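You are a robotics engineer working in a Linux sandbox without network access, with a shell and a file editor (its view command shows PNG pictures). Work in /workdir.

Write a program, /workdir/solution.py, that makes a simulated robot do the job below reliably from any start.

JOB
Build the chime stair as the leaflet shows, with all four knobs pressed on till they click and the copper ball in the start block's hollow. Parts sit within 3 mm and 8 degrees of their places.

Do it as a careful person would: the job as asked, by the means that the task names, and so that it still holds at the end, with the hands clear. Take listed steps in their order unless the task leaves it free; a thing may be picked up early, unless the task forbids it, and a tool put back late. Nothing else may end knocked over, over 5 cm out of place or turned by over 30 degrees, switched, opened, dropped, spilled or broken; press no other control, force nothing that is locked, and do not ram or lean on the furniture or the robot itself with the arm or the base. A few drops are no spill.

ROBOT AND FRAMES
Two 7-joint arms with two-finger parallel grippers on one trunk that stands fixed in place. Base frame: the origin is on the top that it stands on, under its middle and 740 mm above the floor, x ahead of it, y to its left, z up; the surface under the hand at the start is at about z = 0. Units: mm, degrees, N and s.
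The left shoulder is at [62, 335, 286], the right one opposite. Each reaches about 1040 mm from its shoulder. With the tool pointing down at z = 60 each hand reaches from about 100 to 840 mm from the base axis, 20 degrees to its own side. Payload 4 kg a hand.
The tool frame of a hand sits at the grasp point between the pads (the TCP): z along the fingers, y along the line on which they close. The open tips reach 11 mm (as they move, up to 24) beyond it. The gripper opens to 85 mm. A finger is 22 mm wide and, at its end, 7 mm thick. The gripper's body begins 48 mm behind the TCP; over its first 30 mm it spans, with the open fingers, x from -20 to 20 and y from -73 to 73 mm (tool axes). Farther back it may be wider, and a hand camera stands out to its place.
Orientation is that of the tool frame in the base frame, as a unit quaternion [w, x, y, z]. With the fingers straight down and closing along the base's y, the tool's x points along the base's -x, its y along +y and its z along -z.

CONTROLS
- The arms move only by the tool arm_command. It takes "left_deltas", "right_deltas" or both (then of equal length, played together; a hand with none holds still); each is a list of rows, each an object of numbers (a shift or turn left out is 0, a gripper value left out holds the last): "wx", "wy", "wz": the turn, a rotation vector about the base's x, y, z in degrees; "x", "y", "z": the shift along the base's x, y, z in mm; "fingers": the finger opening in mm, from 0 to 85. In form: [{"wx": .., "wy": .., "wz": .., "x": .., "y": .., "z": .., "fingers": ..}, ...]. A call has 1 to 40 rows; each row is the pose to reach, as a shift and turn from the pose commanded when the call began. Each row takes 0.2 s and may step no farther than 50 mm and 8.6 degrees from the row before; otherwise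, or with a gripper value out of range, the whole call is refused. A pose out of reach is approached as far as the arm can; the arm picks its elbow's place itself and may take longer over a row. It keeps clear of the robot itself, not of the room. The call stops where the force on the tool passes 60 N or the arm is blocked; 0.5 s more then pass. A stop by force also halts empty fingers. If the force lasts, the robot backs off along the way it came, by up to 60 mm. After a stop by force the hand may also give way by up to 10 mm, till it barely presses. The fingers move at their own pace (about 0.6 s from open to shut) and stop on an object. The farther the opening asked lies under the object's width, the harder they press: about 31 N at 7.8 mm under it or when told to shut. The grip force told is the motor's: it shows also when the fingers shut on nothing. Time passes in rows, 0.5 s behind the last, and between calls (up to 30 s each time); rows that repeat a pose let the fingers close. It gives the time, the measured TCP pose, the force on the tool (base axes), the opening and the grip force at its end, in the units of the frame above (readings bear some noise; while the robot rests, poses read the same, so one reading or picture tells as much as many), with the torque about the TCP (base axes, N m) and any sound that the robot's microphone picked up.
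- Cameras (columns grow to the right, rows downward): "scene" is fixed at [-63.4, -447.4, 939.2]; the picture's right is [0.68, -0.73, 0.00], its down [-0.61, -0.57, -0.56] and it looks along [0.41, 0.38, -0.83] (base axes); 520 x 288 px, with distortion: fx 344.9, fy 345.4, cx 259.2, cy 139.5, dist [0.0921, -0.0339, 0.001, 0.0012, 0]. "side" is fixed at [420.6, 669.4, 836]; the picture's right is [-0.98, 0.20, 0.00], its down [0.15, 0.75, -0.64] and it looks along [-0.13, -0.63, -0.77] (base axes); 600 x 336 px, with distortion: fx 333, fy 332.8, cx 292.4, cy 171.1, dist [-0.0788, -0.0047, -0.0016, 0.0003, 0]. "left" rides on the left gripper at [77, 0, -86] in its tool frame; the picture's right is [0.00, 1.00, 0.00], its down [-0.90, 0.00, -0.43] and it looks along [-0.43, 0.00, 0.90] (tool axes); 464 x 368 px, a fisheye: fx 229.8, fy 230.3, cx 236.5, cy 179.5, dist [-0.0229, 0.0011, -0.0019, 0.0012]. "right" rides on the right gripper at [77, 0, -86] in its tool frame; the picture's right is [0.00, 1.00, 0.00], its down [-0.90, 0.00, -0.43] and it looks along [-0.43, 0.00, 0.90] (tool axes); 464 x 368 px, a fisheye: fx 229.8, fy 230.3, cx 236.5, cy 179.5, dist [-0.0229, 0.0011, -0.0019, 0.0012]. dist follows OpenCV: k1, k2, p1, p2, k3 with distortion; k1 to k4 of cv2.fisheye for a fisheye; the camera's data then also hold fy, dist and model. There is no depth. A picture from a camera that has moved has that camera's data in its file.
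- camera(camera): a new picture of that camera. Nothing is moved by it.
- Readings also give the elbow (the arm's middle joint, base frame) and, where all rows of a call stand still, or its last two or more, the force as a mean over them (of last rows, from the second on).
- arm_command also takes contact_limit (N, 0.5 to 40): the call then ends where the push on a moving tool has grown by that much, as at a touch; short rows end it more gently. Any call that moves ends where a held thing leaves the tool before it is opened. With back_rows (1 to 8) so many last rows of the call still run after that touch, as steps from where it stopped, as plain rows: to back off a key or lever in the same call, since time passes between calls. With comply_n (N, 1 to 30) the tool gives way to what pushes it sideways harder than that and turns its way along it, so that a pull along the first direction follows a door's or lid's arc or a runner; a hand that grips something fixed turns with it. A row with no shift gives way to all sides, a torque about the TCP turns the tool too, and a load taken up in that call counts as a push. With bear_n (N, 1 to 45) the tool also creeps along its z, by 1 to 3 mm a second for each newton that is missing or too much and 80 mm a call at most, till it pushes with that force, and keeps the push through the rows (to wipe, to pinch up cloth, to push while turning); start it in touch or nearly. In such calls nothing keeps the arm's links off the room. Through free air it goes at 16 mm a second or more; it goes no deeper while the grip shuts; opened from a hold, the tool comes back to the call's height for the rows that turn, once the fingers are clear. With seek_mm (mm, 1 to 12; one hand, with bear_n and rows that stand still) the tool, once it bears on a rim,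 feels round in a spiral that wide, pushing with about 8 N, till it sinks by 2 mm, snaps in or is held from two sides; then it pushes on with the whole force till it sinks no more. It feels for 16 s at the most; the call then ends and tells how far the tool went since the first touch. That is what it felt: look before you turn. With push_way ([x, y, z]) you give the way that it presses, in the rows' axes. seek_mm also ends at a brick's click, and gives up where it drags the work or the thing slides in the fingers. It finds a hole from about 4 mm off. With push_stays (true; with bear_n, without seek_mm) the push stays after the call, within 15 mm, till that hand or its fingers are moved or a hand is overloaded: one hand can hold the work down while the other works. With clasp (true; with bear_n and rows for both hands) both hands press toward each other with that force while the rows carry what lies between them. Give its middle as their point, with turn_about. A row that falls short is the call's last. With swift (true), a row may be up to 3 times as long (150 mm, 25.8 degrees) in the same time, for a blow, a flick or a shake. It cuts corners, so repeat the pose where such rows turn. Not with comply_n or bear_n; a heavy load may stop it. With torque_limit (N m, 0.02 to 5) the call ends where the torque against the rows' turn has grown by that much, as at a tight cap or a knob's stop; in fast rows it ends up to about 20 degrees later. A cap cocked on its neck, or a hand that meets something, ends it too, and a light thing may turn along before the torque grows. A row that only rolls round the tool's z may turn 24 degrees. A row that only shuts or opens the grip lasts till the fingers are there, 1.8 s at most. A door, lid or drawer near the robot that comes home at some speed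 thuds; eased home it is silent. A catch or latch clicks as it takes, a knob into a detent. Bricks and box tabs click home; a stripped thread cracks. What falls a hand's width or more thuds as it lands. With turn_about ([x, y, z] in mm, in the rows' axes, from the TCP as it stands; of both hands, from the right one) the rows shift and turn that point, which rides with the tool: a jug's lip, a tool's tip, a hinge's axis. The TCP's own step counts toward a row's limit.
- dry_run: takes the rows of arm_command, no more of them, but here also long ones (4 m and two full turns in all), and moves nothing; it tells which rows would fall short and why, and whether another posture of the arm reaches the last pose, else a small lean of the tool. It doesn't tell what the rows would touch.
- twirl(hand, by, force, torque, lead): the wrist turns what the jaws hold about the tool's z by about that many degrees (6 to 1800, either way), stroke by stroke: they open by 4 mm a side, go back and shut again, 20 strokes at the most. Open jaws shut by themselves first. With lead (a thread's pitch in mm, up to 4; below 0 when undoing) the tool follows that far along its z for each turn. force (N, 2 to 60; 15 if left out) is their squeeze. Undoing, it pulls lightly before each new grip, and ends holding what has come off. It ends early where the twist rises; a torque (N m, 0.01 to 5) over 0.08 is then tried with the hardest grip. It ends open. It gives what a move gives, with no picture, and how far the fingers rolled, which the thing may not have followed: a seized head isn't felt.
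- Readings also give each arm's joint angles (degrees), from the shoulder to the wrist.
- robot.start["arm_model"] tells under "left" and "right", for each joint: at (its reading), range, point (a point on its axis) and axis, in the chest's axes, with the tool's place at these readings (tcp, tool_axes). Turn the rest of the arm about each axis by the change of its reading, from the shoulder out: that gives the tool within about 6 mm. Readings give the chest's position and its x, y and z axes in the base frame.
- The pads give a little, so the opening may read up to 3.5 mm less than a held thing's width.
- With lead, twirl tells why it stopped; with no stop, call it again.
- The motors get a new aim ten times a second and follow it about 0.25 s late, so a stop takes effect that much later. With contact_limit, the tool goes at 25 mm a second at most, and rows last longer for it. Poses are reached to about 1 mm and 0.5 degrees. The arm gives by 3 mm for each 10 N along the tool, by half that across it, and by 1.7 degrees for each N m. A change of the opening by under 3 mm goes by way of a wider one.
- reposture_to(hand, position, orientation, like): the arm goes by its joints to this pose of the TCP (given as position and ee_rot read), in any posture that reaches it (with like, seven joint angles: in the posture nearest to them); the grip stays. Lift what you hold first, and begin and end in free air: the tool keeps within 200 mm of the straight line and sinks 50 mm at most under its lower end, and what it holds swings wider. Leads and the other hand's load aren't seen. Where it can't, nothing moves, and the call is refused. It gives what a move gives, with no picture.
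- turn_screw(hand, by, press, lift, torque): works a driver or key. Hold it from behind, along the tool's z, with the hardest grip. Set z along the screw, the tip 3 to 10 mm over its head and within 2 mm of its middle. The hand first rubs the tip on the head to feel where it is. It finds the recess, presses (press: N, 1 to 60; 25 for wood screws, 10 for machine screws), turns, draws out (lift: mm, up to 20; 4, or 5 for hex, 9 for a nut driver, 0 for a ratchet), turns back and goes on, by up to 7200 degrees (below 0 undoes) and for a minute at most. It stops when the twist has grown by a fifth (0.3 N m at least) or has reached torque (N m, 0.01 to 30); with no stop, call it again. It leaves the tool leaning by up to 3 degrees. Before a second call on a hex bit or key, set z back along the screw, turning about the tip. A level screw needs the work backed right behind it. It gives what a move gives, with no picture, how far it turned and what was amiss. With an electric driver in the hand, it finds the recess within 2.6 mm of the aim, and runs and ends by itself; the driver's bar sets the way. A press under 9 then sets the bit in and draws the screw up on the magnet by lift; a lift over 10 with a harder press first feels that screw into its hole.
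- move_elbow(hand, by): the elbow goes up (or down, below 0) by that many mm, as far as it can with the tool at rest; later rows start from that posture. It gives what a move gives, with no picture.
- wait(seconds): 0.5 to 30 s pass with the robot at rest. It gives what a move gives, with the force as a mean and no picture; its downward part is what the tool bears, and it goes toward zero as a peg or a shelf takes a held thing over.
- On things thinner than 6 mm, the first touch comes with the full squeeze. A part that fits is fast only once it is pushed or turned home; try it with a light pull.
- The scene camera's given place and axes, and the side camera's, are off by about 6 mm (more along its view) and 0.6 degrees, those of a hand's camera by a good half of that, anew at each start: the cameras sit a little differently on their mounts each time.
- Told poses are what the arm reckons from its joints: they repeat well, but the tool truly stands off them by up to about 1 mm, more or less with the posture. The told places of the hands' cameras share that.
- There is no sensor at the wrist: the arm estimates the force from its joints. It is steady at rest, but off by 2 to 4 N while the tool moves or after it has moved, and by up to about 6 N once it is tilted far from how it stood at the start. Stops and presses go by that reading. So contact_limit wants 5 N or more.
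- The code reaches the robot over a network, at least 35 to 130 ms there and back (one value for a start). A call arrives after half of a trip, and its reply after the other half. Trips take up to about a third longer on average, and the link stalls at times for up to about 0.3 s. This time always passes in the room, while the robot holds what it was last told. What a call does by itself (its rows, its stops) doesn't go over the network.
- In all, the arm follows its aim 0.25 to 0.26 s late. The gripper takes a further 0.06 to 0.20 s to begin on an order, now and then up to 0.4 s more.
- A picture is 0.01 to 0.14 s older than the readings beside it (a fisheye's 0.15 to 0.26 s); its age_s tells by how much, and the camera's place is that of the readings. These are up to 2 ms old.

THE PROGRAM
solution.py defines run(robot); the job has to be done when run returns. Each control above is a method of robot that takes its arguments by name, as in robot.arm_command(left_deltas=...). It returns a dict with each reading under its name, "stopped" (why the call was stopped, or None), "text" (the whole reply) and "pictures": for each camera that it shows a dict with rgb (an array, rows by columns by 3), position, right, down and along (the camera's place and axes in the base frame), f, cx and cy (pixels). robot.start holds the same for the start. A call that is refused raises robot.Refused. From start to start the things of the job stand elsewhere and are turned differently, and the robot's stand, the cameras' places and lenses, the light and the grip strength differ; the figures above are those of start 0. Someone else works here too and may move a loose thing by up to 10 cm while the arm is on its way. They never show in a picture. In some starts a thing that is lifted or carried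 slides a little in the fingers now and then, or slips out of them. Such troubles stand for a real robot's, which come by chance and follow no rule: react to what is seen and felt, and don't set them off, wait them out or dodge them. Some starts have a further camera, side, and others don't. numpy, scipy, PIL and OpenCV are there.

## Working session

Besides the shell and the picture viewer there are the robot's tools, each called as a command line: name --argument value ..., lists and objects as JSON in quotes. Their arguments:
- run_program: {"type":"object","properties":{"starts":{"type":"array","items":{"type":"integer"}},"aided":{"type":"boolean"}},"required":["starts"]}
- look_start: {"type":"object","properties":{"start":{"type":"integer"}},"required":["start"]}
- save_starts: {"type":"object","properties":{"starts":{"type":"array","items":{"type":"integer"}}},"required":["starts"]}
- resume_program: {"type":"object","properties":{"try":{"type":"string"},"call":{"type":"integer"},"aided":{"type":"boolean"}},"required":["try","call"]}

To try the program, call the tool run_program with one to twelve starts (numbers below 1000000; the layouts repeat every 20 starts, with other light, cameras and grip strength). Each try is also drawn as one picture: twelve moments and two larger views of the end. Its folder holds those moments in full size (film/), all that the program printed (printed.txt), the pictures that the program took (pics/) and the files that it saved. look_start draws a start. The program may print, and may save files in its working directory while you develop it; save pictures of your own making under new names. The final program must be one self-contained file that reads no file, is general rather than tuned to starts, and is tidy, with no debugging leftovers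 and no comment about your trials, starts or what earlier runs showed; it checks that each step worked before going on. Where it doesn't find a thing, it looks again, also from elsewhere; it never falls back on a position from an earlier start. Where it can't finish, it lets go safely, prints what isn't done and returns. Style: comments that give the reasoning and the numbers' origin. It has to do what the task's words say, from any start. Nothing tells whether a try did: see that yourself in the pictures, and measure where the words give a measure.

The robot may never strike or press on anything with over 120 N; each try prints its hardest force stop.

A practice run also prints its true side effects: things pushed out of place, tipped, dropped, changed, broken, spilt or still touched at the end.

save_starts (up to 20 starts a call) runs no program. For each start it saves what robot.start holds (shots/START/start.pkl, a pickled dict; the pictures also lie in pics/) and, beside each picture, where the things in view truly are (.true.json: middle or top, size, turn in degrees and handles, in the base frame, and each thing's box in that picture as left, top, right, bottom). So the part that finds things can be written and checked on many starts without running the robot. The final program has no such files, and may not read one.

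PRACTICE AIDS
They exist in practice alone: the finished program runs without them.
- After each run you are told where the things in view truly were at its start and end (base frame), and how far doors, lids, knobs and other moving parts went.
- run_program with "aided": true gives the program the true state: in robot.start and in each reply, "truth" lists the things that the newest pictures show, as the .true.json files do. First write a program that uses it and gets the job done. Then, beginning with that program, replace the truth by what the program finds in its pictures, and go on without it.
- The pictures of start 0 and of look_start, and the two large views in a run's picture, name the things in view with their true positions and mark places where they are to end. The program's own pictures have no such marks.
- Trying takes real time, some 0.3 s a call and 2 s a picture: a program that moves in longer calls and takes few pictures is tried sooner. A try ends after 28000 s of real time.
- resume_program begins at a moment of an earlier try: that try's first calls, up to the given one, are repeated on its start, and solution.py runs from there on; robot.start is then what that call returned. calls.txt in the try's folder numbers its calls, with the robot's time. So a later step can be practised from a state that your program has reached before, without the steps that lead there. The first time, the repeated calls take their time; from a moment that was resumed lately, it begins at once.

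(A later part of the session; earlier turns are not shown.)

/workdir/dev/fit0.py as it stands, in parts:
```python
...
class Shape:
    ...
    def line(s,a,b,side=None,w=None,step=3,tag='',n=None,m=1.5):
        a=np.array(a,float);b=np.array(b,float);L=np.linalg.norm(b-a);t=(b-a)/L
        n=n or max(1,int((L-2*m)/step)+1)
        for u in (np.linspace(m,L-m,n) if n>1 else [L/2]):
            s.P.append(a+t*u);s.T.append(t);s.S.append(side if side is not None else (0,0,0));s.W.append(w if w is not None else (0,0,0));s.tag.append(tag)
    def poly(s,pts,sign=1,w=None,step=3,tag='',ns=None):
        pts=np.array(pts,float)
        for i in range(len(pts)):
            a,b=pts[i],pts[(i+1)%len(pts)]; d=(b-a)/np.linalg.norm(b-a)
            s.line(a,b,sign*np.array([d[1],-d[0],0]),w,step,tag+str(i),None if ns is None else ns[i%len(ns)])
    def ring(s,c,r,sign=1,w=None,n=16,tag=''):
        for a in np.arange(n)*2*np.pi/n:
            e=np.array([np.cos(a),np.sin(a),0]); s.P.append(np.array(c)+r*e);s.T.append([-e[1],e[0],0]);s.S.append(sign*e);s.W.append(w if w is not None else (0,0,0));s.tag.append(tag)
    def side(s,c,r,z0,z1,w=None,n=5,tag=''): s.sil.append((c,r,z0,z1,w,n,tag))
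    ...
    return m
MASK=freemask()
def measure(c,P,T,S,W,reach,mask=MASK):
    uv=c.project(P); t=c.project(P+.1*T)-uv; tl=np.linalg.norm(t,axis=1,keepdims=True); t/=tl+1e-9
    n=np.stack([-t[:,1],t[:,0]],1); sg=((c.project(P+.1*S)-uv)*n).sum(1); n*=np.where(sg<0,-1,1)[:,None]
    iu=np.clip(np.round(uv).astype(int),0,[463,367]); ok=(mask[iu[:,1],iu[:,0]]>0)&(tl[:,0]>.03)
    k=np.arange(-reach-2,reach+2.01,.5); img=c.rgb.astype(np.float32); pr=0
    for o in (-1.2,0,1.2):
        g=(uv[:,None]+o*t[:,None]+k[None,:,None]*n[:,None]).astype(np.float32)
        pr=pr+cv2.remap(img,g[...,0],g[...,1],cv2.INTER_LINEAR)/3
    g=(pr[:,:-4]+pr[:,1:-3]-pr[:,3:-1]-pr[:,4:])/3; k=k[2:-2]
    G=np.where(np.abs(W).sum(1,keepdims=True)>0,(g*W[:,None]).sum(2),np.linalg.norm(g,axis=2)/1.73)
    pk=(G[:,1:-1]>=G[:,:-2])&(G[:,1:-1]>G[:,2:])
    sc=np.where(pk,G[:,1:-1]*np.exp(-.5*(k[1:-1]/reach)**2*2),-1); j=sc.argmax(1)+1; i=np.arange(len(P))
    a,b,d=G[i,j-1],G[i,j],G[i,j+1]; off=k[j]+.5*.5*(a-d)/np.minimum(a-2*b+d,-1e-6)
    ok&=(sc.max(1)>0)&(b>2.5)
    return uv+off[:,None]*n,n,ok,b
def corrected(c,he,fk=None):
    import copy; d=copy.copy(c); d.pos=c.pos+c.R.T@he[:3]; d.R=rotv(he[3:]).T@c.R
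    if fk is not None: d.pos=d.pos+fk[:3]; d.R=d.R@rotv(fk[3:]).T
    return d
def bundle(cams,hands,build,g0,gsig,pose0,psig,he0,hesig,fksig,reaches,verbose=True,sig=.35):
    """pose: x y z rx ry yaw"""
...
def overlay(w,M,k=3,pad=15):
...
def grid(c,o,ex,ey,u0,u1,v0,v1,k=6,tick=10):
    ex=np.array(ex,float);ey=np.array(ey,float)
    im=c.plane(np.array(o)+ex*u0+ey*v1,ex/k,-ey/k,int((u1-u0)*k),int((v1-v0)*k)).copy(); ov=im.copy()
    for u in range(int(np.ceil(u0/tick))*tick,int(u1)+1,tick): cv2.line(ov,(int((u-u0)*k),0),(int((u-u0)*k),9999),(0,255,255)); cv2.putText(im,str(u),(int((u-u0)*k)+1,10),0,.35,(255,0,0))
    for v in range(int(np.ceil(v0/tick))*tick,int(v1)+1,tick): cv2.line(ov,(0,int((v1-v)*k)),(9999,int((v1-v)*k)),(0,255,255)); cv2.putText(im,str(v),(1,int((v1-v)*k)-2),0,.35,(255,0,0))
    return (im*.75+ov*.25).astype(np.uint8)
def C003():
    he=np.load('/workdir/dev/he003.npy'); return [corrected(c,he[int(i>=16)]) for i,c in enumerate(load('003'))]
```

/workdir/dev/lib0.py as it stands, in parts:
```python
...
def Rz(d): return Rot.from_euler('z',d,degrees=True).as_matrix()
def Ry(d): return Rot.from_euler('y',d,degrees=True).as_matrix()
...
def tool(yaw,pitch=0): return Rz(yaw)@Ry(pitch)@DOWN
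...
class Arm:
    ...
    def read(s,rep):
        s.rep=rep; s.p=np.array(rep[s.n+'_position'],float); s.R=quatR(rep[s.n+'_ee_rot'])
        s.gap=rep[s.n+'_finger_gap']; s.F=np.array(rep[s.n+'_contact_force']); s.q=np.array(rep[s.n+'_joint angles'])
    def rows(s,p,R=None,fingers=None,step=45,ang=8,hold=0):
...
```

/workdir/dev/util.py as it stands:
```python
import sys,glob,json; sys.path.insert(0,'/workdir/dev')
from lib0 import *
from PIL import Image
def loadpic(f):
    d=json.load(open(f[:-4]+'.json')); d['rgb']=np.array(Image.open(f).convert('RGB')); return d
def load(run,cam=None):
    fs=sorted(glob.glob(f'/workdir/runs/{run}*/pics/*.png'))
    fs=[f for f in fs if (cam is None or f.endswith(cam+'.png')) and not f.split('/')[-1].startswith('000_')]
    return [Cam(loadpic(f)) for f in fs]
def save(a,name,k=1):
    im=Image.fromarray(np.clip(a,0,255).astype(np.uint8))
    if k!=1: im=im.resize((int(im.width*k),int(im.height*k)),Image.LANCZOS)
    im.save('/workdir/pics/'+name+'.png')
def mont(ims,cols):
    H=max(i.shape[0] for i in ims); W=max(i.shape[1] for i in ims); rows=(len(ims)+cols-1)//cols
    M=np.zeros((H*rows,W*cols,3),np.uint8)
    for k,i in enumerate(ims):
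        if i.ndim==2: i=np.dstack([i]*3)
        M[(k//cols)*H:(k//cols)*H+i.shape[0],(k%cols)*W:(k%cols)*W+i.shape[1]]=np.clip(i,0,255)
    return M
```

View /workdir/pics/a.png

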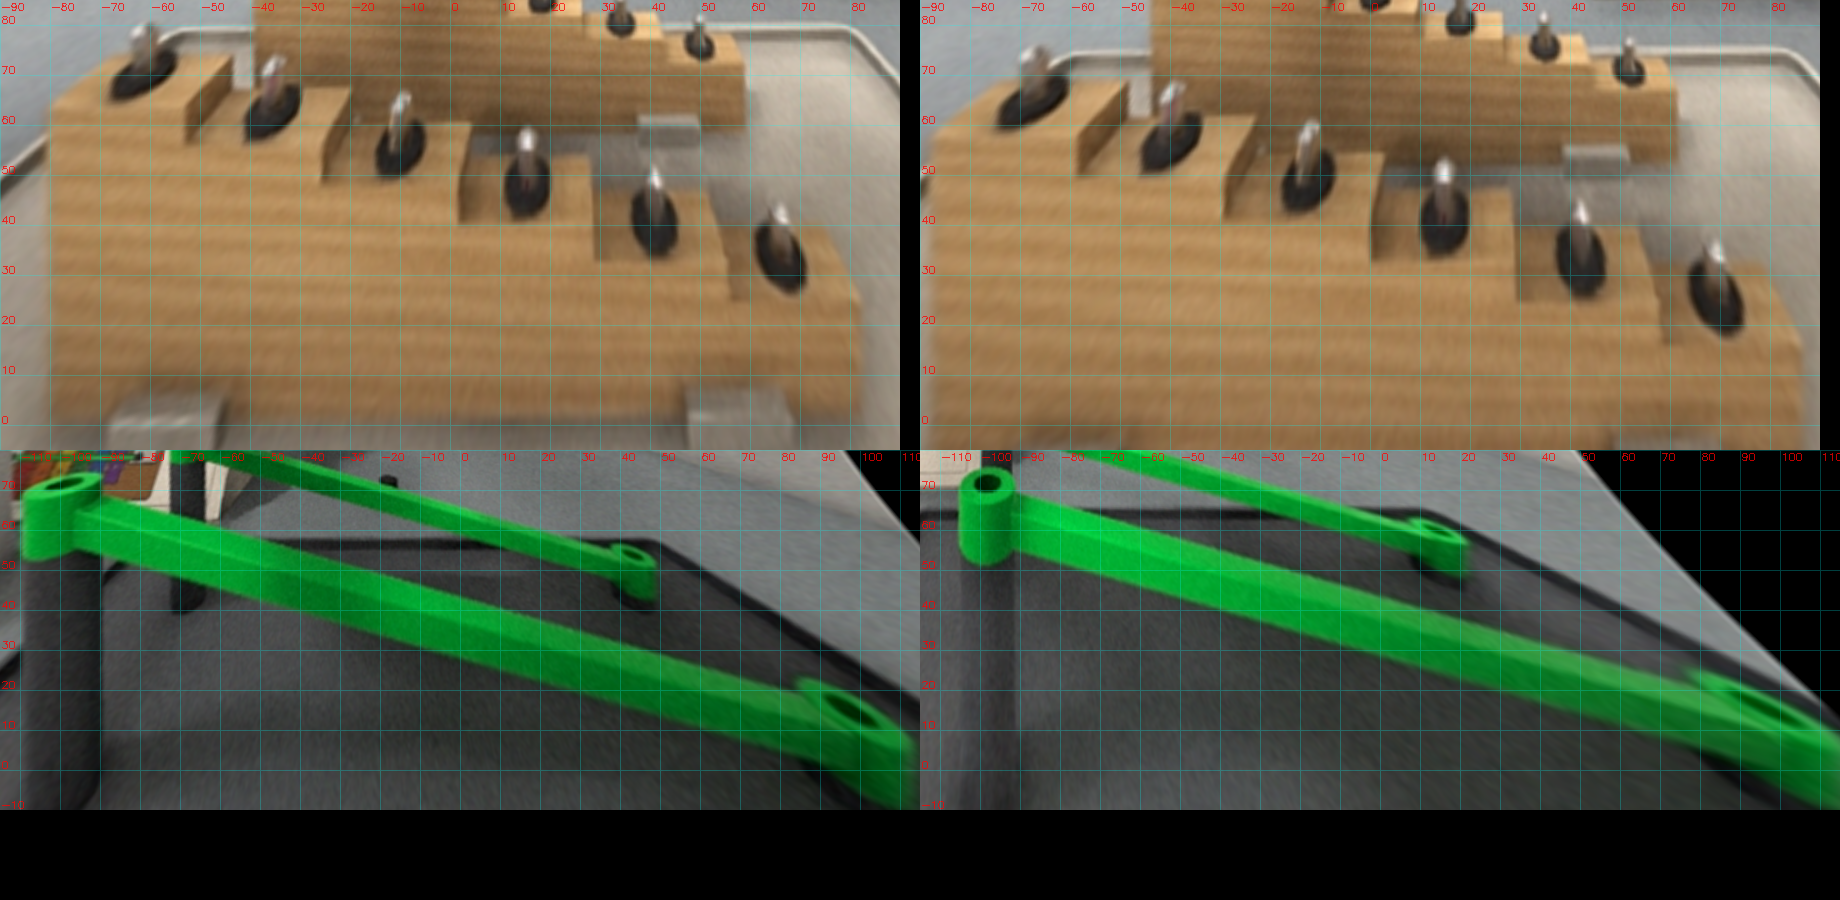

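```bash
cd /workdir/dev; cat > m_parts.py <<'E'
from fit0 import *
np.set_printoptions(suppress=True,linewidth=170)
LUM=(.33,.33,.33); DARK=(-.33,-.33,-.33)
def stringer(g):
    s=Shape(); h=g['w']/2; p=g['p']; wood=(1,0,-1)
    for i in range(6):
        z=g['z0']-g['dz']*i; a=(i-3)*p; b=a+p; c=(i-2.5)*g['pp']+g['px']
        s.boxes.append(((a,-h,0),(b,h,z))); s.cyls.append(((c,0),1.7,z,z+12)); s.cyls.append(((c,0),4.4,z,z+2))
        for sg in (-1,1): s.line((a,sg*h,z),(b,sg*h,z),(0,sg,0),None,n=8)
        s.line((b,-h,z),(b,h,z),(1,0,0),None,n=4)
        s.ring((c,0,z+g['wz']),g['wr'],1,DARK,12)
        s.side((c,0),g['pr'],z+5,z+9,None,3)
    s.line((-3*p,-h,g['z0']),(-3*p,h,g['z0']),(-1,0,0),None,n=4)
    for sg in (-1,1):
        s.line((-3*p,sg*h,0),(-3*p,sg*h,g['z0']),(-1,0,0),None,n=15); s.line((3*p,sg*h,0),(3*p,sg*h,24),(1,0,0),None,n=6)
    return s
def bar(g):
    s=Shape(); a,b=g['w']/2,g['L']/2
    s.poly([(-a,-b,5),(a,-b,5),(a,b,5),(-a,b,5)],1,None,ns=(6,40))
    for sg in (-1,1): s.ring((0,sg*g['h'],5),g['r'],1,DARK,12)
    return s
def fence(g):
    s=Shape(); G=(-.5,1,-.5); h=g['rw']/2
    for sg,z in ((-1,g['zh']),(1,g['zl'])):
        c=(sg*g['d'],0,z); s.ring(c,g['R'],1,G,20); s.ring(c,g['r'],-1,G,12); s.side(c,g['R'],z-13,z-3,G); s.cyls.append((c,g['R'],z-g['eh'],z)); s.ring((c[0],0,z-g['eh']),g['R'],1,G,20)
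    f=lambda x,z: z-x*g['sl']
    s.line((-88,h,f(-88,g['rt'])),(88,h,f(88,g['rt'])),(0,1,0),G,n=40)
    s.line((-88,-h,f(-88,g['rt'])),(88,-h,f(88,g['rt'])),(0,-1,0),G,n=40)
    s.line((-88,-h,f(-88,g['rb'])),(88,-h,f(88,g['rb'])),(0,-1,0),G,n=40)
    return s
def block(g):
    s=Shape(); a,b,z=g['L']/2,g['W']/2,g['H']
    s.poly([(-a,-b,z),(a,-b,z),(a,b,z),(-a,b,z)],1,LUM,ns=(12,14)); s.boxes.append(((-a,-b,0),(a,b,z)))
    for x in (-a,a):
        for y in (-b,b): s.line((x,y,5),(x,y,z),(x,y,0),None,n=15)
    s.ring((g['hx'],0,z),g['hr'],-1,LUM)
    for sg in (-1,1):
        c=(g['px'],sg*g['py']); s.ring((*c,g['cz']),g['cr'],1,None); s.side(c,g['pr'],g['cz']+3,103,None,6); s.ring((*c,g['tz']),g['pr'],1,None,10)
        s.cyls+=[(c,g['cr'],z,g['cz']),(c,g['pr'],z,g['tz'])]
    return s
def box(g):
    s=Shape(); a,b,z=g['L']/2,g['W']/2,g['H']; t=g['t']
    s.poly([(-a,-b,z),(a,-b,z),(a,b,z),(-a,b,z)],1,LUM,ns=(12,14))
    s.poly([(-a+t,-b+t,z),(a-t,-b+t,z),(a-t,b-t,z),(-a+t,b-t,z)],-1,LUM,ns=(10,12))
    for sg in (-1,1):
        c=(g['px'],sg*g['py']); s.ring((*c,g['cz']),g['cr'],1,LUM); s.side(c,g['pr'],g['cz']+3,46,None,6); s.ring((*c,g['tz']),g['pr'],1,LUM,10)
        s.cyls+=[(c,g['cr'],2,g['cz']),(c,g['pr'],z,g['tz'])]
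    return s
def go(idx,fn,g,pose,gs=1.5,reach=(6,4,3,2,1.5,1.5),fk=(.4,.1),k=3):
    cams=[C[i] for i in idx]; ps=[2,2,1e-5,1e-5,1e-5,1.5]
    x,w,M=bundle(cams,[0]*len(cams),fn,g,gs,pose,ps,np.zeros((1,6)),[1e-5]*6,[fk[0]]*3+[fk[1]]*3,reach); return overlay(w,M,k)
if __name__=='__main__':
    C=C003()
    o=go([7,9,10,11,12],stringer,dict(w=12,p=27,z0=64,dz=8,pp=27,px=0,wz=1.5,wr=4.5,pr=1.7),[410,298,4,0,0,-91],dict(p=.3,pp=.3,dz=.3,w=.5,wr=.5,pr=.3))
    for L,p,idx in ((150,(288,274),(13,14,15)),(142,(290,424),(14,)),(134,(287,174),(13,15)),(122,(289,374),(13,14)),(116,(287,224),(13,14,15)),(106,(289,324),(13,14,15))):
        go(idx,bar,dict(w=22,L=L,h=L*.276,r=2.5),[*p,13,0,0,-91])
    o2=go([32,33,34,35,36,37,38],fence,dict(rw=8,zh=71,zl=16,d=98,R=7.5,r=3.5,eh=16,sl=.28,rt=39.5,rb=29),[427,-310,10,0,0,-90],dict(sl=.02))
    save(mont([o[1],o[2][::1].transpose(1,0,2),o2[2],o2[4]],2),'a',.75)
    o=go([23,24,25,26,27],block,dict(L=44,W=50,H=80,hx=-12,hr=6.5,px=12,py=16,cz=84,cr=7,pr=3,tz=105),[484,-80,0,0,0,5],dict(H=4,cz=4,px=3,py=3),(10,8,6,4,3,2,1.5,1.5))
    o+=go([30,31,35-4],box,dict(L=42,W=50,H=22,t=3,px=-10,py=16,cz=28,cr=7,pr=3,tz=49),[169,-117,0,0,0,-175],dict(H=4,cz=4,px=3,py=3),(10,8,6,4,3,2,1.5,1.5))
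    save(mont(o,4),'b')
E
python3 m_parts.py | grep -v '^pose' | sed 's/), /) /g'
```

```text
n 1162 mad 0.22
{'w': (12.25, 0.07) 'p': (27.02, 0.09) 'z0': (64.31, 0.44) 'dz': (8.02, 0.06) 'pp': (27.17, 0.09) 'px': (-0.12, 0.06) 'wz': (0.52, 0.14) 'wr': (5.06, 0.04) 'pr': (1.76, 0.05)}
n 317 mad 0.148
{'w': (21.78, 0.08) 'L': (150.13, 0.39) 'h': (41.15, 0.11) 'r': (2.59, 0.06)}
n 107 mad 0.101
{'w': (22.88, 0.15) 'L': (142.12, 0.65) 'h': (39.02, 0.2) 'r': (2.53, 0.12)}
n 169 mad 0.081
{'w': (21.76, 0.12) 'L': (133.51, 0.46) 'h': (36.48, 0.17) 'r': (2.55, 0.09)}
n 225 mad 0.145
{'w': (21.75, 0.12) 'L': (122.57, 0.4) 'h': (34.26, 0.13) 'r': (2.58, 0.08)}
n 346 mad 0.118
{'w': (21.99, 0.08) 'L': (115.18, 0.27) 'h': (31.83, 0.1) 'r': (2.56, 0.06)}
n 347 mad 0.098
{'w': (21.92, 0.08) 'L': (105.91, 0.25) 'h': (29.62, 0.1) 'r': (2.55, 0.06)}
n 1435 mad 0.155
{'rw': (8.09, 0.05) 'zh': (71.41, 0.3) 'zl': (14.07, 0.53) 'd': (98.29, 0.3) 'R': (6.92, 0.03) 'r': (3.02, 0.05) 'eh': (13.65, 0.12) 'sl': (0.29, 0.0) 'rt': (40.01, 0.38) 'rb': (31.9, 0.4)}
n 699 mad 0.221
{'L': (44.49, 0.19) 'W': (50.52, 0.21) 'H': (78.24, 0.46) 'hx': (-11.98, 0.1) 'hr': (6.66, 0.06) 'px': (14.24, 0.1) 'py': (17.17, 0.09) 'cz': (80.18, 0.48) 'cr': (8.16, 0.08) 'pr': (3.27, 0.05) 'tz': (100.99, 0.4)}
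n 475 mad 0.127
{'L': (42.47, 0.25) 'W': (50.55, 0.3) 'H': (24.85, 0.72) 't': (3.2, 0.06) 'px': (-8.11, 0.08) 'py': (16.13, 0.1) 'cz': (27.27, 0.72) 'cr': (7.18, 0.07) 'pr': (3.0, 0.04) 'tz': (47.5, 0.59)}
```

View /workdir/pics/b.png

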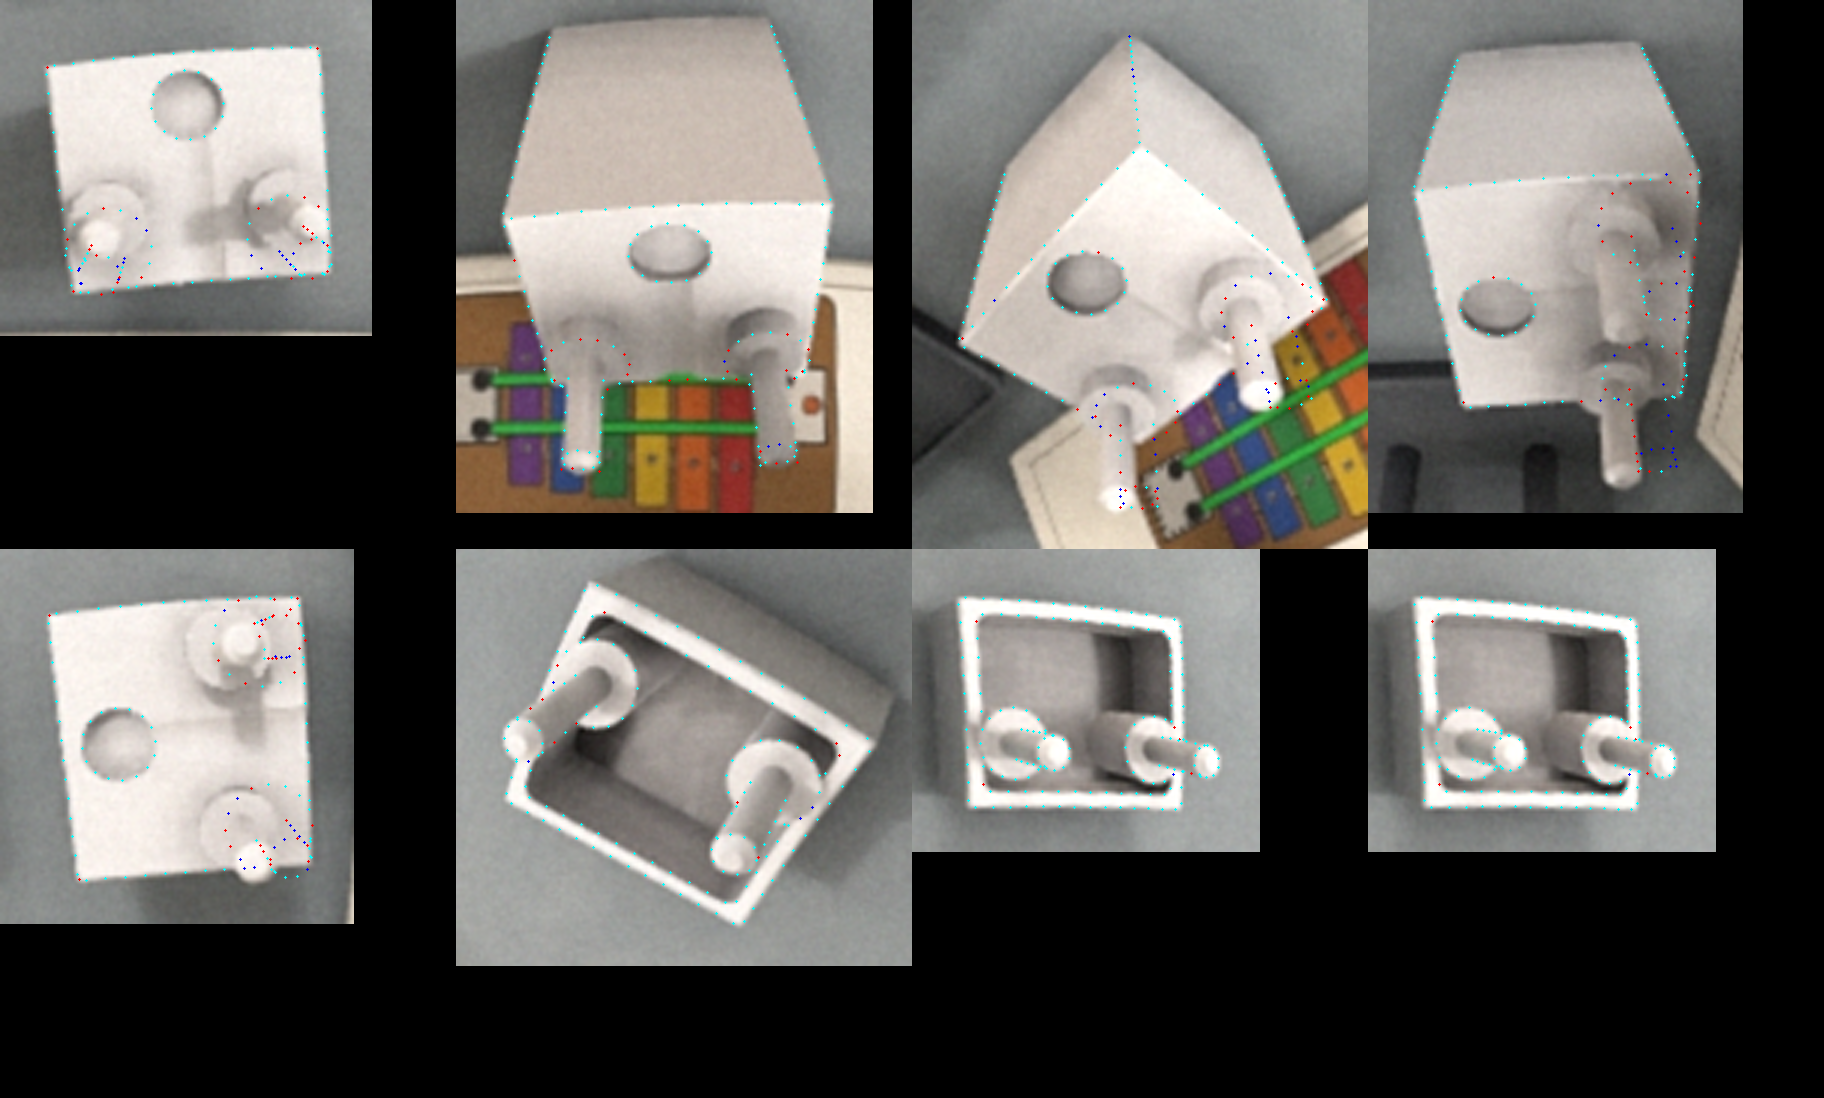

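```bash
cd /workdir/dev; sed -i 's/img=c.rgb.astype(np.float32); pr=0/img=(255*(c.rgb\/255.)**GAM[0]).astype(np.float32); pr=0/; s/^MASK=freemask()/MASK=freemask(); GAM=[1.0]/' fit0.py
cat > t1.py <<'E'
from m_parts import *
import m_parts, m_base
C0=load('003'); idx=list(range(7))+list(range(16,23)); cams=[C0[i] for i in idx]; hands=[0]*7+[1]*7
for gam in (1.6,2.2):
    GAM[0]=gam; print('gamma',gam)
    g=dict(L=270,W=150,ga=4.9,gl=163,gw=12.6,gx=0,gy=35.4,sx=-106.2,sl=44.6,sw=50.6,ex=106.2,el=42.6,ew=50.6)
    x,w,M=bundle(cams,hands,m_base.base,g,dict(L=.01,W=1),[324.7,-7.6,0,0,0,-85.14],[3,3,1e-5,1e-5,1e-5,1],np.load('he003.npy'),[4,4,4,.5,.5,.5],[.5]*3+[.1]*3,[2,2,1.5])
    m_parts.C=[corrected(c,x[19:31].reshape(2,6)[int(i>=16)]) for i,c in enumerate(C0)]
    o=go([23,24,25,26,27],block,dict(L=44,W=50,H=78,hx=-12,hr=6.5,px=8,py=16,cz=83,cr=7,pr=3,tz=104),[484,-80,0,0,0,5],dict(H=2,cz=2,px=1,py=1),(4,3,2,1.5,1.5))
    o+=go([30,31,29],box,dict(L=42,W=50,H=25,t=3,px=-8,py=16,cz=27,cr=7,pr=3,tz=47.5),[169,-117,0,0,0,-175],dict(H=2,cz=2,px=3,py=3),(4,3,2,1.5,1.5))
    o2=go([32,33,34,35,36,37,38],fence,dict(rw=8,zh=71,zl=14,d=98,R=7,r=3.2,eh=14,sl=.29,rt=40,rb=32),[427,-310,10,0,0,-90],dict(sl=.02),(4,3,2,1.5))
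    o3=go([7,9,10,11,12],stringer,dict(w=12,p=27,z0=64,dz=8,pp=27,px=0,wz=1.5,wr=5,pr=1.7),[410,298,4,0,0,-91],dict(p=.3,pp=.3,dz=.3,w=.5,wr=.5,pr=.3),(4,3,2,1.5))
save(mont(o[:4],4),'b')
E
python3 t1.py | sed 's/), /) /g; s/, [0-9.]*)//g; s/: (/=/g' | cut -c1-230
```

```text
gamma 1.6
n 6070 mad 0.112
{'L'=270.0 'W'=149.64 'ga'=4.88 'gl'=163.6 'gw'=12.64 'gx'=0.06 'gy'=35.42 'sx'=-106.35 'sl'=44.74 'sw'=51.08 'ex'=106.49 'el'=42.72 'ew'=50.93}
pose [324.68  -7.53   0.     0.     0.   -85.15] he [-1.37  0.4  -2.19  0.04 -0.14 -0.04 -5.8  -0.05 -4.75 -0.55 -0.08 -0.16] sd [0.38 0.29 0.22 0.06 0.11 0.15 0.38 0.29 0.22 0.06 0.11 0.15]
n 771 mad 0.175
{'L'=44.65 'W'=50.73 'H'=77.74 'hx'=-12.05 'hr'=6.74 'px'=8.17 'py'=16.21 'cz'=84.3 'cr'=7.09 'pr'=3.04 'tz'=104.45}
pose [483.81 -80.6    0.     0.     0.     5.07] he [0. 0. 0. 0. 0. 0.] sd [0. 0. 0. 0. 0. 0.]
n 390 mad 0.147
{'L'=42.37 'W'=50.38 'H'=25.03 't'=3.0 'px'=-8.13 'py'=16.15 'cz'=27.39 'cr'=7.13 'pr'=3.0 'tz'=47.66}
pose [ 168.48 -116.01    0.      0.      0.   -174.78] he [0. 0. 0. 0. 0. 0.] sd [0. 0. 0. 0. 0. 0.]
n 1453 mad 0.117
{'rw'=7.99 'zh'=71.66 'zl'=14.09 'd'=98.44 'R'=6.9 'r'=3.29 'eh'=13.62 'sl'=0.29 'rt'=40.17 'rb'=32.03}
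pose [ 427.37 -310.13   10.      0.      0.    -89.78] he [0. 0. 0. 0. 0. 0.] sd [0. 0. 0. 0. 0. 0.]
n 1168 mad 0.22
{'w'=12.22 'p'=27.06 'z0'=64.37 'dz'=8.03 'pp'=27.2 'px'=-0.07 'wz'=0.57 'wr'=5.17 'pr'=1.69}
pose [410.12 296.85   4.     0.     0.   -90.56] he [0. 0. 0. 0. 0. 0.] sd [0. 0. 0. 0. 0. 0.]
gamma 2.2
n 6072 mad 0.114
{'L'=270.0 'W'=149.63 'ga'=4.88 'gl'=164.02 'gw'=12.78 'gx'=0.08 'gy'=35.47 'sx'=-106.51 'sl'=44.96 'sw'=51.26 'ex'=106.68 'el'=42.93 'ew'=51.14}
pose [324.66  -7.51   0.     0.     0.   -85.17] he [-1.31  0.37 -2.43  0.03 -0.15 -0.03 -5.83 -0.07 -5.02 -0.56 -0.08 -0.15] sd [0.39 0.3  0.22 0.06 0.11 0.15 0.39 0.29 0.22 0.06 0.11 0.15]
n 772 mad 0.176
{'L'=44.67 'W'=50.77 'H'=77.63 'hx'=-12.08 'hr'=6.78 'px'=8.18 'py'=16.25 'cz'=84.25 'cr'=7.09 'pr'=3.0 'tz'=104.4}
pose [483.77 -80.58   0.     0.     0.     5.06] he [0. 0. 0. 0. 0. 0.] sd [0. 0. 0. 0. 0. 0.]
n 389 mad 0.135
{'L'=42.37 'W'=50.41 'H'=24.96 't'=2.91 'px'=-8.16 'py'=16.2 'cz'=27.28 'cr'=7.11 'pr'=2.99 'tz'=47.59}
pose [ 168.42 -115.84    0.      0.      0.   -174.8 ] he [0. 0. 0. 0. 0. 0.] sd [0. 0. 0. 0. 0. 0.]
n 1458 mad 0.125
{'rw'=7.87 'zh'=71.82 'zl'=14.13 'd'=98.55 'R'=6.86 'r'=3.42 'eh'=13.63 'sl'=0.29 'rt'=40.25 'rb'=32.13}
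pose [ 427.23 -310.2    10.      0.      0.    -89.79] he [0. 0. 0. 0. 0. 0.] sd [0. 0. 0. 0. 0. 0.]
n 1170 mad 0.234
{'w'=12.19 'p'=27.09 'z0'=64.44 'dz'=8.03 'pp'=27.22 'px'=-0.03 'wz'=0.55 'wr'=5.27 'pr'=1.56}
pose [410.02 296.9    4.     0.     0.   -90.56] he [0. 0. 0. 0. 0. 0.] sd [0. 0. 0. 0. 0. 0.]
```

```bash
cd /workdir
cat dev/lib0.py > solution.py && cat >> solution.py <<'E'
import time
def quat(R):
    q=Rot.from_matrix(R).as_quat(); return [float(q[3]),float(q[0]),float(q[1]),float(q[2])]
def like(side,p,R):
    s=1 if side=='left' else -1
    S=np.array([60,330*s,286.]); W=np.array(p)-310*R[:,2]-S
    az=math.atan2(W[1],W[0]); h=math.hypot(W[0],W[1]); D=math.hypot(h,W[2]); a,b=421,314.5
    j4=math.acos(np.clip((D*D-a*a-b*b)/(2*a*b),-1,1)); j2=math.atan2(h,W[2])-math.atan2(b*math.sin(j4),a+b*math.cos(j4))
    M=(Rz(math.degrees(az))@Ry(math.degrees(j2+j4))).T@R
    j5,j6,j7=Rot.from_matrix(M).as_euler('ZYZ',degrees=True)
    w=lambda a:(a+180)%360-180
    return [-s*math.degrees(az),math.degrees(j2),0,math.degrees(j4),w(-s*j5),j6,w(s*j7+180)]
class A2(Arm):
    def log(s,what,rep,t):
        s.read(rep); e=Rot.from_matrix(s.R@s.cR.T).as_rotvec(degrees=True)
        print(s.n[0],what,'err',np.round(s.p-s.cp,1),np.round(e,2),'F',s.F,'q',np.round(s.q).astype(int),'t',rep['time_s'],'real',round(time.time()-t,1),rep['stopped'] or '')
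    def post(s,p,R):
        t=time.time(); q=like(s.n,p,R); print('like',np.round(q))
        rep=s.r.reposture_to(hand=s.n,position=[float(v) for v in p],orientation=quat(R),like=[float(v) for v in q]); s.cp=np.array(p,float); s.cR=R; s.log('post',rep,t)
    def to(s,p,R=None,fingers=None,step=45,hold=0,**kw):
        t=time.time(); R=s.cR if R is None else R; s.p,s.R=s.cp,s.cR
        rep=s.r.arm_command(**{s.n+'_deltas':s.rows(p,R,fingers,step,8,hold)},**kw); s.cp=np.array(p,float); s.cR=R; s.log('to %s'%np.round(p,1),rep,t); return rep
    def wait(s,x):
        t=time.time(); s.log('wait',s.r.wait(seconds=x),t)
    def pic(s,c=None):
        t=time.time(); s.r.camera(camera=c or s.n); print('pic',round(time.time()-t,1))
def run(robot):
    np.set_printoptions(suppress=True,linewidth=200)
    L=A2(robot,'left'); R=A2(robot,'right')
    L.post([380,330,260],tool(60)); R.post([380,-330,260],tool(-60))
    L.to([330,50,150],tool(90)); L.wait(1)
    L.to([330,50,100]); L.wait(1)
    for d in ([.3,0,0],[.3,0,0],[.3,0,0],[-.3,0,0],[-.3,0,0],[0,.3,0],[0,.3,0],[0,-.3,0],[0,0,-.5],[0,0,-3],[0,0,-3]):
        L.to(L.cp+d)
    L.to(L.cp,tool(90.3)); L.to(L.cp,tool(90.6)); L.to(L.cp,tool(90.3))
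    L.to([330,50,150]);L.to([330,50,100],step=10);L.to([330,50,150],hold=2)
    L.to([330,300,200],tool(180)); L.to([330,0,200],tool(200))
    L.to([330,0,200],tool(90),fingers=0)
    L.to([250,30,70],tool(90)); rep=L.to([250,30,35],contact_limit=6,step=3); print(rep['text'])
    L.to(L.cp+[0,0,20])
    L.post([330,0,150],tool(90)); L.to(L.cp,fingers=30,hold=3)
    R.post([330,-290,230],tool(90,-50))
    R.pic()
    L.to(L.cp,tool(180)); R.pic()
    L.to(L.cp,fingers=85,hold=2); R.pic()
    L.to(L.cp,tool(90),fingers=12); R.pic()
    R.post([380,-330,260],tool(-60))
E
```

```text
(no output)
```

run_program --starts '[0]'

```text
start 0: the program ran to its end; ended at 71 s after 40 calls; force stops 0; side effects: none; picture: runs/004_start0/film.png
truly, at the start (base frame, mm): chime stair base middle [325.0, -7.0, 11.0], turned -85.0 degrees; stepped stringer middle [410.0, 298.0, 42.0], turned -91.0 degrees; stepped stringer middle [464.0, 297.0, 42.0], turned -91.0 degrees; start block middle [484.0, -80.0, 53.0], turned 5.0 degrees; end box middle [187.0, -172.0, 25.0], turned -176.0 degrees; red chime bar middle [288.0, 274.0, 16.0], turned -91.0 degrees; orange chime bar middle [290.0, 424.0, 16.0], turned -91.0 degrees; yellow chime bar middle [287.0, 174.0, 16.0], turned -91.0 degrees; green chime bar middle [289.0, 374.0, 16.0], turned -91.0 degrees; blue chime bar middle [287.0, 224.0, 16.0], turned -91.0 degrees; purple chime bar middle [289.0, 324.0, 16.0], turned -91.0 degrees; copper ball middle [389.0, -242.0, 10.0], turned 158.0 degrees; sloping fence middle [427.0, -310.0, 46.0], turned -90.0 degrees; sloping fence middle [481.0, -310.0, 46.0], turned -90.0 degrees; push-on knob middle [134.0, -411.0, 7.0], turned -176.0 degrees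; push-on knob middle [465.0, 58.0, 7.0], turned -57.0 degrees
truly, at the end (base frame, mm): chime stair base middle [325.0, -7.0, 11.0], turned -85.0 degrees; stepped stringer middle [410.0, 298.0, 42.0], turned -91.0 degrees; stepped stringer middle [464.0, 297.0, 42.0], turned -91.0 degrees; start block middle [484.0, -80.0, 53.0], turned 5.0 degrees; end box middle [187.0, -172.0, 25.0], turned -176.0 degrees; red chime bar middle [288.0, 274.0, 16.0], turned -91.0 degrees; orange chime bar middle [290.0, 424.0, 16.0], turned -91.0 degrees; yellow chime bar middle [287.0, 174.0, 16.0], turned -91.0 degrees; green chime bar middle [289.0, 374.0, 16.0], turned -91.0 degrees; blue chime bar middle [287.0, 224.0, 16.0], turned -91.0 degrees; purple chime bar middle [289.0, 324.0, 16.0], turned -91.0 degrees; copper ball middle [389.0, -242.0, 10.0], turned 158.0 degrees; sloping fence middle [427.0, -310.0, 46.0], turned -90.0 degrees; sloping fence middle [481.0, -310.0, 46.0], turned -90.0 degrees; push-on knob middle [134.0, -411.0, 7.0], turned -176.0 degrees; push-on knob middle [465.0, 58.0, 7.0], turned -57.0 degrees
 6.2 
l to [250  30  70] err [-0.4 -0.2  0. ] [ 0.08 -0.24  0.16] F [ 1.8 -1.4  1.9] q [ 54  29  -4 122   5  29  27] t 38.4 real 2.1 
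l to [250  30  35] err [-0.1  0.1 11. ] [ 0.08 -0.24  0.16] F [ 1.7 -0.5  2.5] q [ 55  32  -4 123   6  24  27] t 41.0 real 5.1 stopped in row 10 (left hand): the force on the tool changed by as much as was asked; the commanded pose now lies on the row's line, as far along as the tool got
time_s: 41.0
left_position: [249.9, 30.1, 46.0]
left_ee_rot: [-0.002, 0.708, -0.706, 0.001]
left_contact_force: [1.7, -0.5, 2.5]
left_moment: [0.26, 0.19, 0.13]
left_finger_gap: 0.0
left_gripper_force: 20.6
left_joint angles: [54.7, 32.4, -3.9, 123.2, 5.5, 24.5, 26.9]
left_elbow: [195.0, 149.0, 640.9]
right_position: [380.0, -329.8, 260.2]
right_ee_rot: [0.0, 0.499, 0.867, 0.0]
right_contact_force: [0.0, -0.3, 0.0]
right_moment: [-0.06, 0.14, -0.28]
right_finger_gap: 85.2
right_gripper_force: 0.0
right_joint angles: [-2.2, 5.0, -2.1, 110.5, 0.2, 64.5, 120.3]
right_elbow: [95.9, -337.0, 705.1]
left joints allow a turn about the tool's z of: [210.0, -270.0]
chest position: [-0.1, -0.2, 285.9]
chest axes: [[1.0, 0.0, 0.0], [0.0, 1.0, 0.0], [0.0, 0.0, 1.0]]
stopped in row 10 (left hand): the force on the tool changed by as much as was asked; the commanded pose now lies on the row's line, as far along as the tool got
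l to [250.  30.  55.] err [-0.2  0.2 10.9] [-0.   -0.16  0.16] F [ 1.5 -0.6 -0.2] q [ 54  30  -5 122   5  28  27] t 41.7 real 0.7 
like [ 51.  26.   0. 104.   0.  50.  39.]
l post err [-0.4  0.   0.1] [-0.   -0.16  0.16] F [ 2.4  0.2 -0.2] q [ 49  26  -2 104   1  50  38] t 43.5 real 3.5 
l to [330.   0. 150.] err [-0.3  0.   0.2] [-0.   -0.16  0.16] F [ 2.8  0.2 -0.3] q [ 49  26  -2 104   1  50  38] t 45.3 real 2.4 
like [-36.  20.   0. 123.  40.  76. -30.]
r post err [-0.2  0.  -0.4] [ 0.12 -0.18  0.19] F [-2.3 -0.4 -0.5] q [-60  24 -30 122 -33  69 -40] t 54.1 real 14.2 
pic 2.2
l to [330.   0. 150.] err [ 0.4 -0.5  0. ] [-0.11 -0.11  0.  ] F [2.7 0.4 0.8] q [ 66  27  21 105 -12  50 -39] t 57.1 real 4.2 
pic 1.3
l to [330.   0. 150.] err [ 0.3 -0.5 -0.3] [-0.   -0.11 -0.11] F [2.4 0.7 0.4] q [ 66  27  21 105 -12  50 -39] t 59.0 real 1.4 
pic 1.4
l to [330.   0. 150.] err [0.5 0.2 0.2] [ 0.32 -0.16 -0.16] F [ 1.  -0.6  0.6] q [ 50  26  -1 104   1  50  39] t 62.0 real 3.8 
pic 1.5
like [  0.   5.   0. 111.   0.  64. 120.]
r post err [0.  0.1 0. ] [ 0.16  0.04 -0.1 ] F [-0.2  0.4 -0.1] q [ -6   5  -6 110   0  65 120] t 70.8 real 11.4
```

```bash
cat /workdir/runs/004*/printed.txt | cut -c1-190
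```

```text
like [ -0.   5.   0. 111.   0.  64. 120.]
l post err [-0.5 -0.2  0.2] [ 0.11 -0.2   0.26] F [ 3.1 -0.7  1.4] q [ -2   5  -2 111   0  64 120] t 3.2 real 5.3 
like [  0.   5.   0. 111.   0.  64. 120.]
r post err [0.  0.1 0.4] [ 0.1  -0.06  0.16] F [-2.  -0.6 -1. ] q [ -2   5  -2 110   0  64 120] t 7.9 real 7.4 
l to [330  50 150] err [-0.4 -0.8 -0.5] [ 0.32 -0.    0.16] F [2.8 0.3 1.6] q [ 50  22   6 111  -3  47  46] t 9.9 real 3.8 
l wait err [ 0.  -0.2  0.1] [ 0.24 -0.08  0.08] F [2.4 0.8 0.5] q [ 50  22   6 111  -3  47  47] t 11.4 real 1.0 
l to [330  50 100] err [ 0.  -0.6 -0.3] [ 0.16 -0.    0.08] F [ 1.2 -1.1  1.9] q [ 49  28   5 114  -3  38  47] t 12.4 real 1.5 
l wait err [-0.1 -0.5 -0.2] [ 0.24 -0.08  0.08] F [ 1.1 -0.8  0.9] q [ 49  28   5 114  -3  38  47] t 14.0 real 3.1 
l to [330.3  50.  100. ] err [-0.4 -0.5 -0.3] [ 0.16 -0.    0.08] F [ 1.1 -0.9  1.1] q [ 49  28   5 114  -3  38  47] t 14.7 real 1.5 
l to [330.6  50.  100. ] err [0.  0.2 0. ] [ 0.16 -0.    0.08] F [ 0.8 -0.9  0.8] q [ 49  28   5 114  -3  38  47] t 15.5 real 0.6 
l to [330.9  50.  100. ] err [-0.3  0.2  0. ] [ 0.24 -0.08  0.08] F [ 1.  -0.9  1. ] q [ 49  28   5 114  -3  38  47] t 16.2 real 1.8 
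l to [330.6  50.  100. ] err [0.  0.2 0. ] [ 0.24 -0.08  0.08] F [ 1.2 -0.8  1. ] q [ 49  28   5 114  -3  38  47] t 17.0 real 2.0 
l to [330.3  50.  100. ] err [0.3 0.2 0. ] [ 0.24 -0.08  0.08] F [ 1.4 -0.6  1. ] q [ 49  28   5 114  -3  38  47] t 17.8 real 0.7 
l to [330.3  50.3 100. ] err [ 0.3 -0.1  0. ] [ 0.24 -0.08  0.08] F [ 1.4 -0.5  0.9] q [ 49  28   5 114  -3  38  47] t 18.5 real 1.0 
l to [330.3  50.6 100. ] err [ 0.3 -0.4  0. ] [ 0.16 -0.    0.08] F [ 1.5 -0.6  1. ] q [ 49  28   5 114  -3  38  47] t 19.3 real 1.1 
l to [330.3  50.3 100. ] err [ 0.3 -0.1  0. ] [ 0.24 -0.08  0.08] F [ 1.2 -0.4  0.9] q [ 49  28   5 114  -3  38  47] t 20.1 real 1.7 
l to [330.3  50.3  99.5] err [ 0.3 -0.1  0.5] [ 0.24 -0.08  0.08] F [ 1.1 -0.2  0.9] q [ 49  28   5 114  -3  38  47] t 20.8 real 1.1 
l to [330.3  50.3  96.5] err [ 0.3 -0.3  0.2] [ 0.16 -0.    0.08] F [ 1.6  0.2 -0.1] q [ 49  28   4 114  -3  38  47] t 21.6 real 1.0 
l to [330.3  50.3  93.5] err [ 0.1  0.1 -0.4] [ 0.16 -0.    0.08] F [2.1 1.4 1.4] q [ 49  29   4 115  -3  37  47] t 22.3 real 0.6 
l to [330.3  50.3  93.5] err [0.2 0.  0.1] [ 0.24 -0.08 -0.22] F [2.3 1.2 0.5] q [ 49  29   4 115  -3  37  47] t 23.1 real 0.5 
l to [330.3  50.3  93.5] err [ 0.2 -0.1  0.1] [0.16 0.   0.05] F [2.1 0.8 0.4] q [ 49  29   5 115  -3  37  47] t 23.9 real 0.7 
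l to [330.3  50.3  93.5] err [ 0.1 -0.1  0.1] [ 0.16  0.   -0.14] F [1.9 0.4 0.8] q [ 49  29   4 115  -3  37  47] t 24.6 real 1.2 
l to [330  50 150] err [ 0.  -0.7  0.4] [ 0.08 -0.08 -0.22] F [ 0.8 -0.1 -0.1] q [ 49  22   4 111  -2  47  46] t 25.6 real 2.3 
l to [330  50 100] err [0.4 0.4 0.2] [ 0.16  0.   -0.14] F [ 1.4 -0.6  1.5] q [ 49  28   4 114  -2  38  46] t 27.1 real 1.8 
l to [330  50 150] err [-0.2  0.5  0.3] [ 0.16 -0.16 -0.22] F [ 1.7 -0.5  0.8] q [ 50  22   5 111  -2  47  46] t 28.5 real 2.1 
l to [330 300 200] err [-0.1  0.6  0.5] [-0.23  0.    0.11] F [3.1 0.4 2.1] q [ 34   3  30 126  -2  52  -3] t 31.4 real 4.2 
l to [330   0 200] err [-0.3  0.1 -0.2] [0.23 0.04 0.15] F [ 1.2 -0.9  1.9] q [ 64  23  19 100  -8  59 -63] t 33.7 real 4.7 
l to [330   0 200] err [-0.1  0.1  0.1] [-0.   -0.16 -0.16] F [ 1.8 -0.1  0.7] q [ 46  22  -6 100   3  58  36] t 37.0 real 6.2 
l to [250  30  70] err [-0.4 -0.2  0. ] [ 0.08 -0.24  0.16] F [ 1.8 -1.4  1.9] q [ 54  29  -4 122   5  29  27] t 38.4 real 2.1 
l to [250  30  35] err [-0.1  0.1 11. ] [ 0.08 -0.24  0.16] F [ 1.7 -0.5  2.5] q [ 55  32  -4 123   6  24  27] t 41.0 real 5.1 stopped in row 10 (left hand): the force on the tool changed by
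time_s: 41.0
left_position: [249.9, 30.1, 46.0]
left_ee_rot: [-0.002, 0.708, -0.706, 0.001]
left_contact_force: [1.7, -0.5, 2.5]
left_moment: [0.26, 0.19, 0.13]
left_finger_gap: 0.0
left_gripper_force: 20.6
left_joint angles: [54.7, 32.4, -3.9, 123.2, 5.5, 24.5, 26.9]
left_elbow: [195.0, 149.0, 640.9]
right_position: [380.0, -329.8, 260.2]
right_ee_rot: [0.0, 0.499, 0.867, 0.0]
right_contact_force: [0.0, -0.3, 0.0]
right_moment: [-0.06, 0.14, -0.28]
right_finger_gap: 85.2
right_gripper_force: 0.0
right_joint angles: [-2.2, 5.0, -2.1, 110.5, 0.2, 64.5, 120.3]
right_elbow: [95.9, -337.0, 705.1]
left joints allow a turn about the tool's z of: [210.0, -270.0]
chest position: [-0.1, -0.2, 285.9]
chest axes: [[1.0, 0.0, 0.0], [0.0, 1.0, 0.0], [0.0, 0.0, 1.0]]
stopped in row 10 (left hand): the force on the tool changed by as much as was asked; the commanded pose now lies on the row's line, as far along as the tool got
l to [250.  30.  55.] err [-0.2  0.2 10.9] [-0.   -0.16  0.16] F [ 1.5 -0.6 -0.2] q [ 54  30  -5 122   5  28  27] t 41.7 real 0.7 
like [ 51.  26.   0. 104.   0.  50.  39.]
l post err [-0.4  0.   0.1] [-0.   -0.16  0.16] F [ 2.4  0.2 -0.2] q [ 49  26  -2 104   1  50  38] t 43.5 real 3.5 
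l to [330.   0. 150.] err [-0.3  0.   0.2] [-0.   -0.16  0.16] F [ 2.8  0.2 -0.3] q [ 49  26  -2 104   1  50  38] t 45.3 real 2.4 
like [-36.  20.   0. 123.  40.  76. -30.]
r post err [-0.2  0.  -0.4] [ 0.12 -0.18  0.19] F [-2.3 -0.4 -0.5] q [-60  24 -30 122 -33  69 -40] t 54.1 real 14.2 
pic 2.2
l to [330.   0. 150.] err [ 0.4 -0.5  0. ] [-0.11 -0.11  0.  ] F [2.7 0.4 0.8] q [ 66  27  21 105 -12  50 -39] t 57.1 real 4.2 
pic 1.3
l to [330.   0. 150.] err [ 0.3 -0.5 -0.3] [-0.   -0.11 -0.11] F [2.4 0.7 0.4] q [ 66  27  21 105 -12  50 -39] t 59.0 real 1.4 
pic 1.4
l to [330.   0. 150.] err [0.5 0.2 0.2] [ 0.32 -0.16 -0.16] F [ 1.  -0.6  0.6] q [ 50  26  -1 104   1  50  39] t 62.0 real 3.8 
pic 1.5
like [  0.   5.   0. 111.   0.  64. 120.]
r post err [0.  0.1 0. ] [ 0.16  0.04 -0.1 ] F [-0.2  0.4 -0.1] q [ -6   5  -6 110   0  65 120] t 70.8 real 11.4 
```

```bash
cd /workdir/dev; python3 - <<'E'
from fit0 import *
he=np.load('he003.npy'); C=[corrected(c,he[1]) for c in load('004')]
o=np.array([330,0,150.])
ims=[grid(C[0],o,[1,0,0],[0,0,1],-110,110,-40,200,2.1,20),grid(C[1],o,[1,0,0],[0,0,1],-110,110,-40,200,2.1,20),grid(C[2],o,[1,0,0],[0,0,1],-110,110,-40,200,2.1,20),grid(C[3],o,[1,0,0],[0,0,1],-110,110,-40,200,2.1,20)]
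ims+=[c.rgb[::-1,::-1] for c in C]
print([c.pos for c in C]); save(mont(ims,4),'a')
E
```

```text
[array([ 336.11136285, -409.88156257,  226.48807885]), array([ 336.11594727, -409.77739651,  226.28036342]), array([ 336.21594537, -409.77717571,  226.28124732]), array([ 336.21572477, -409.77745265,  226.28131789])]
```

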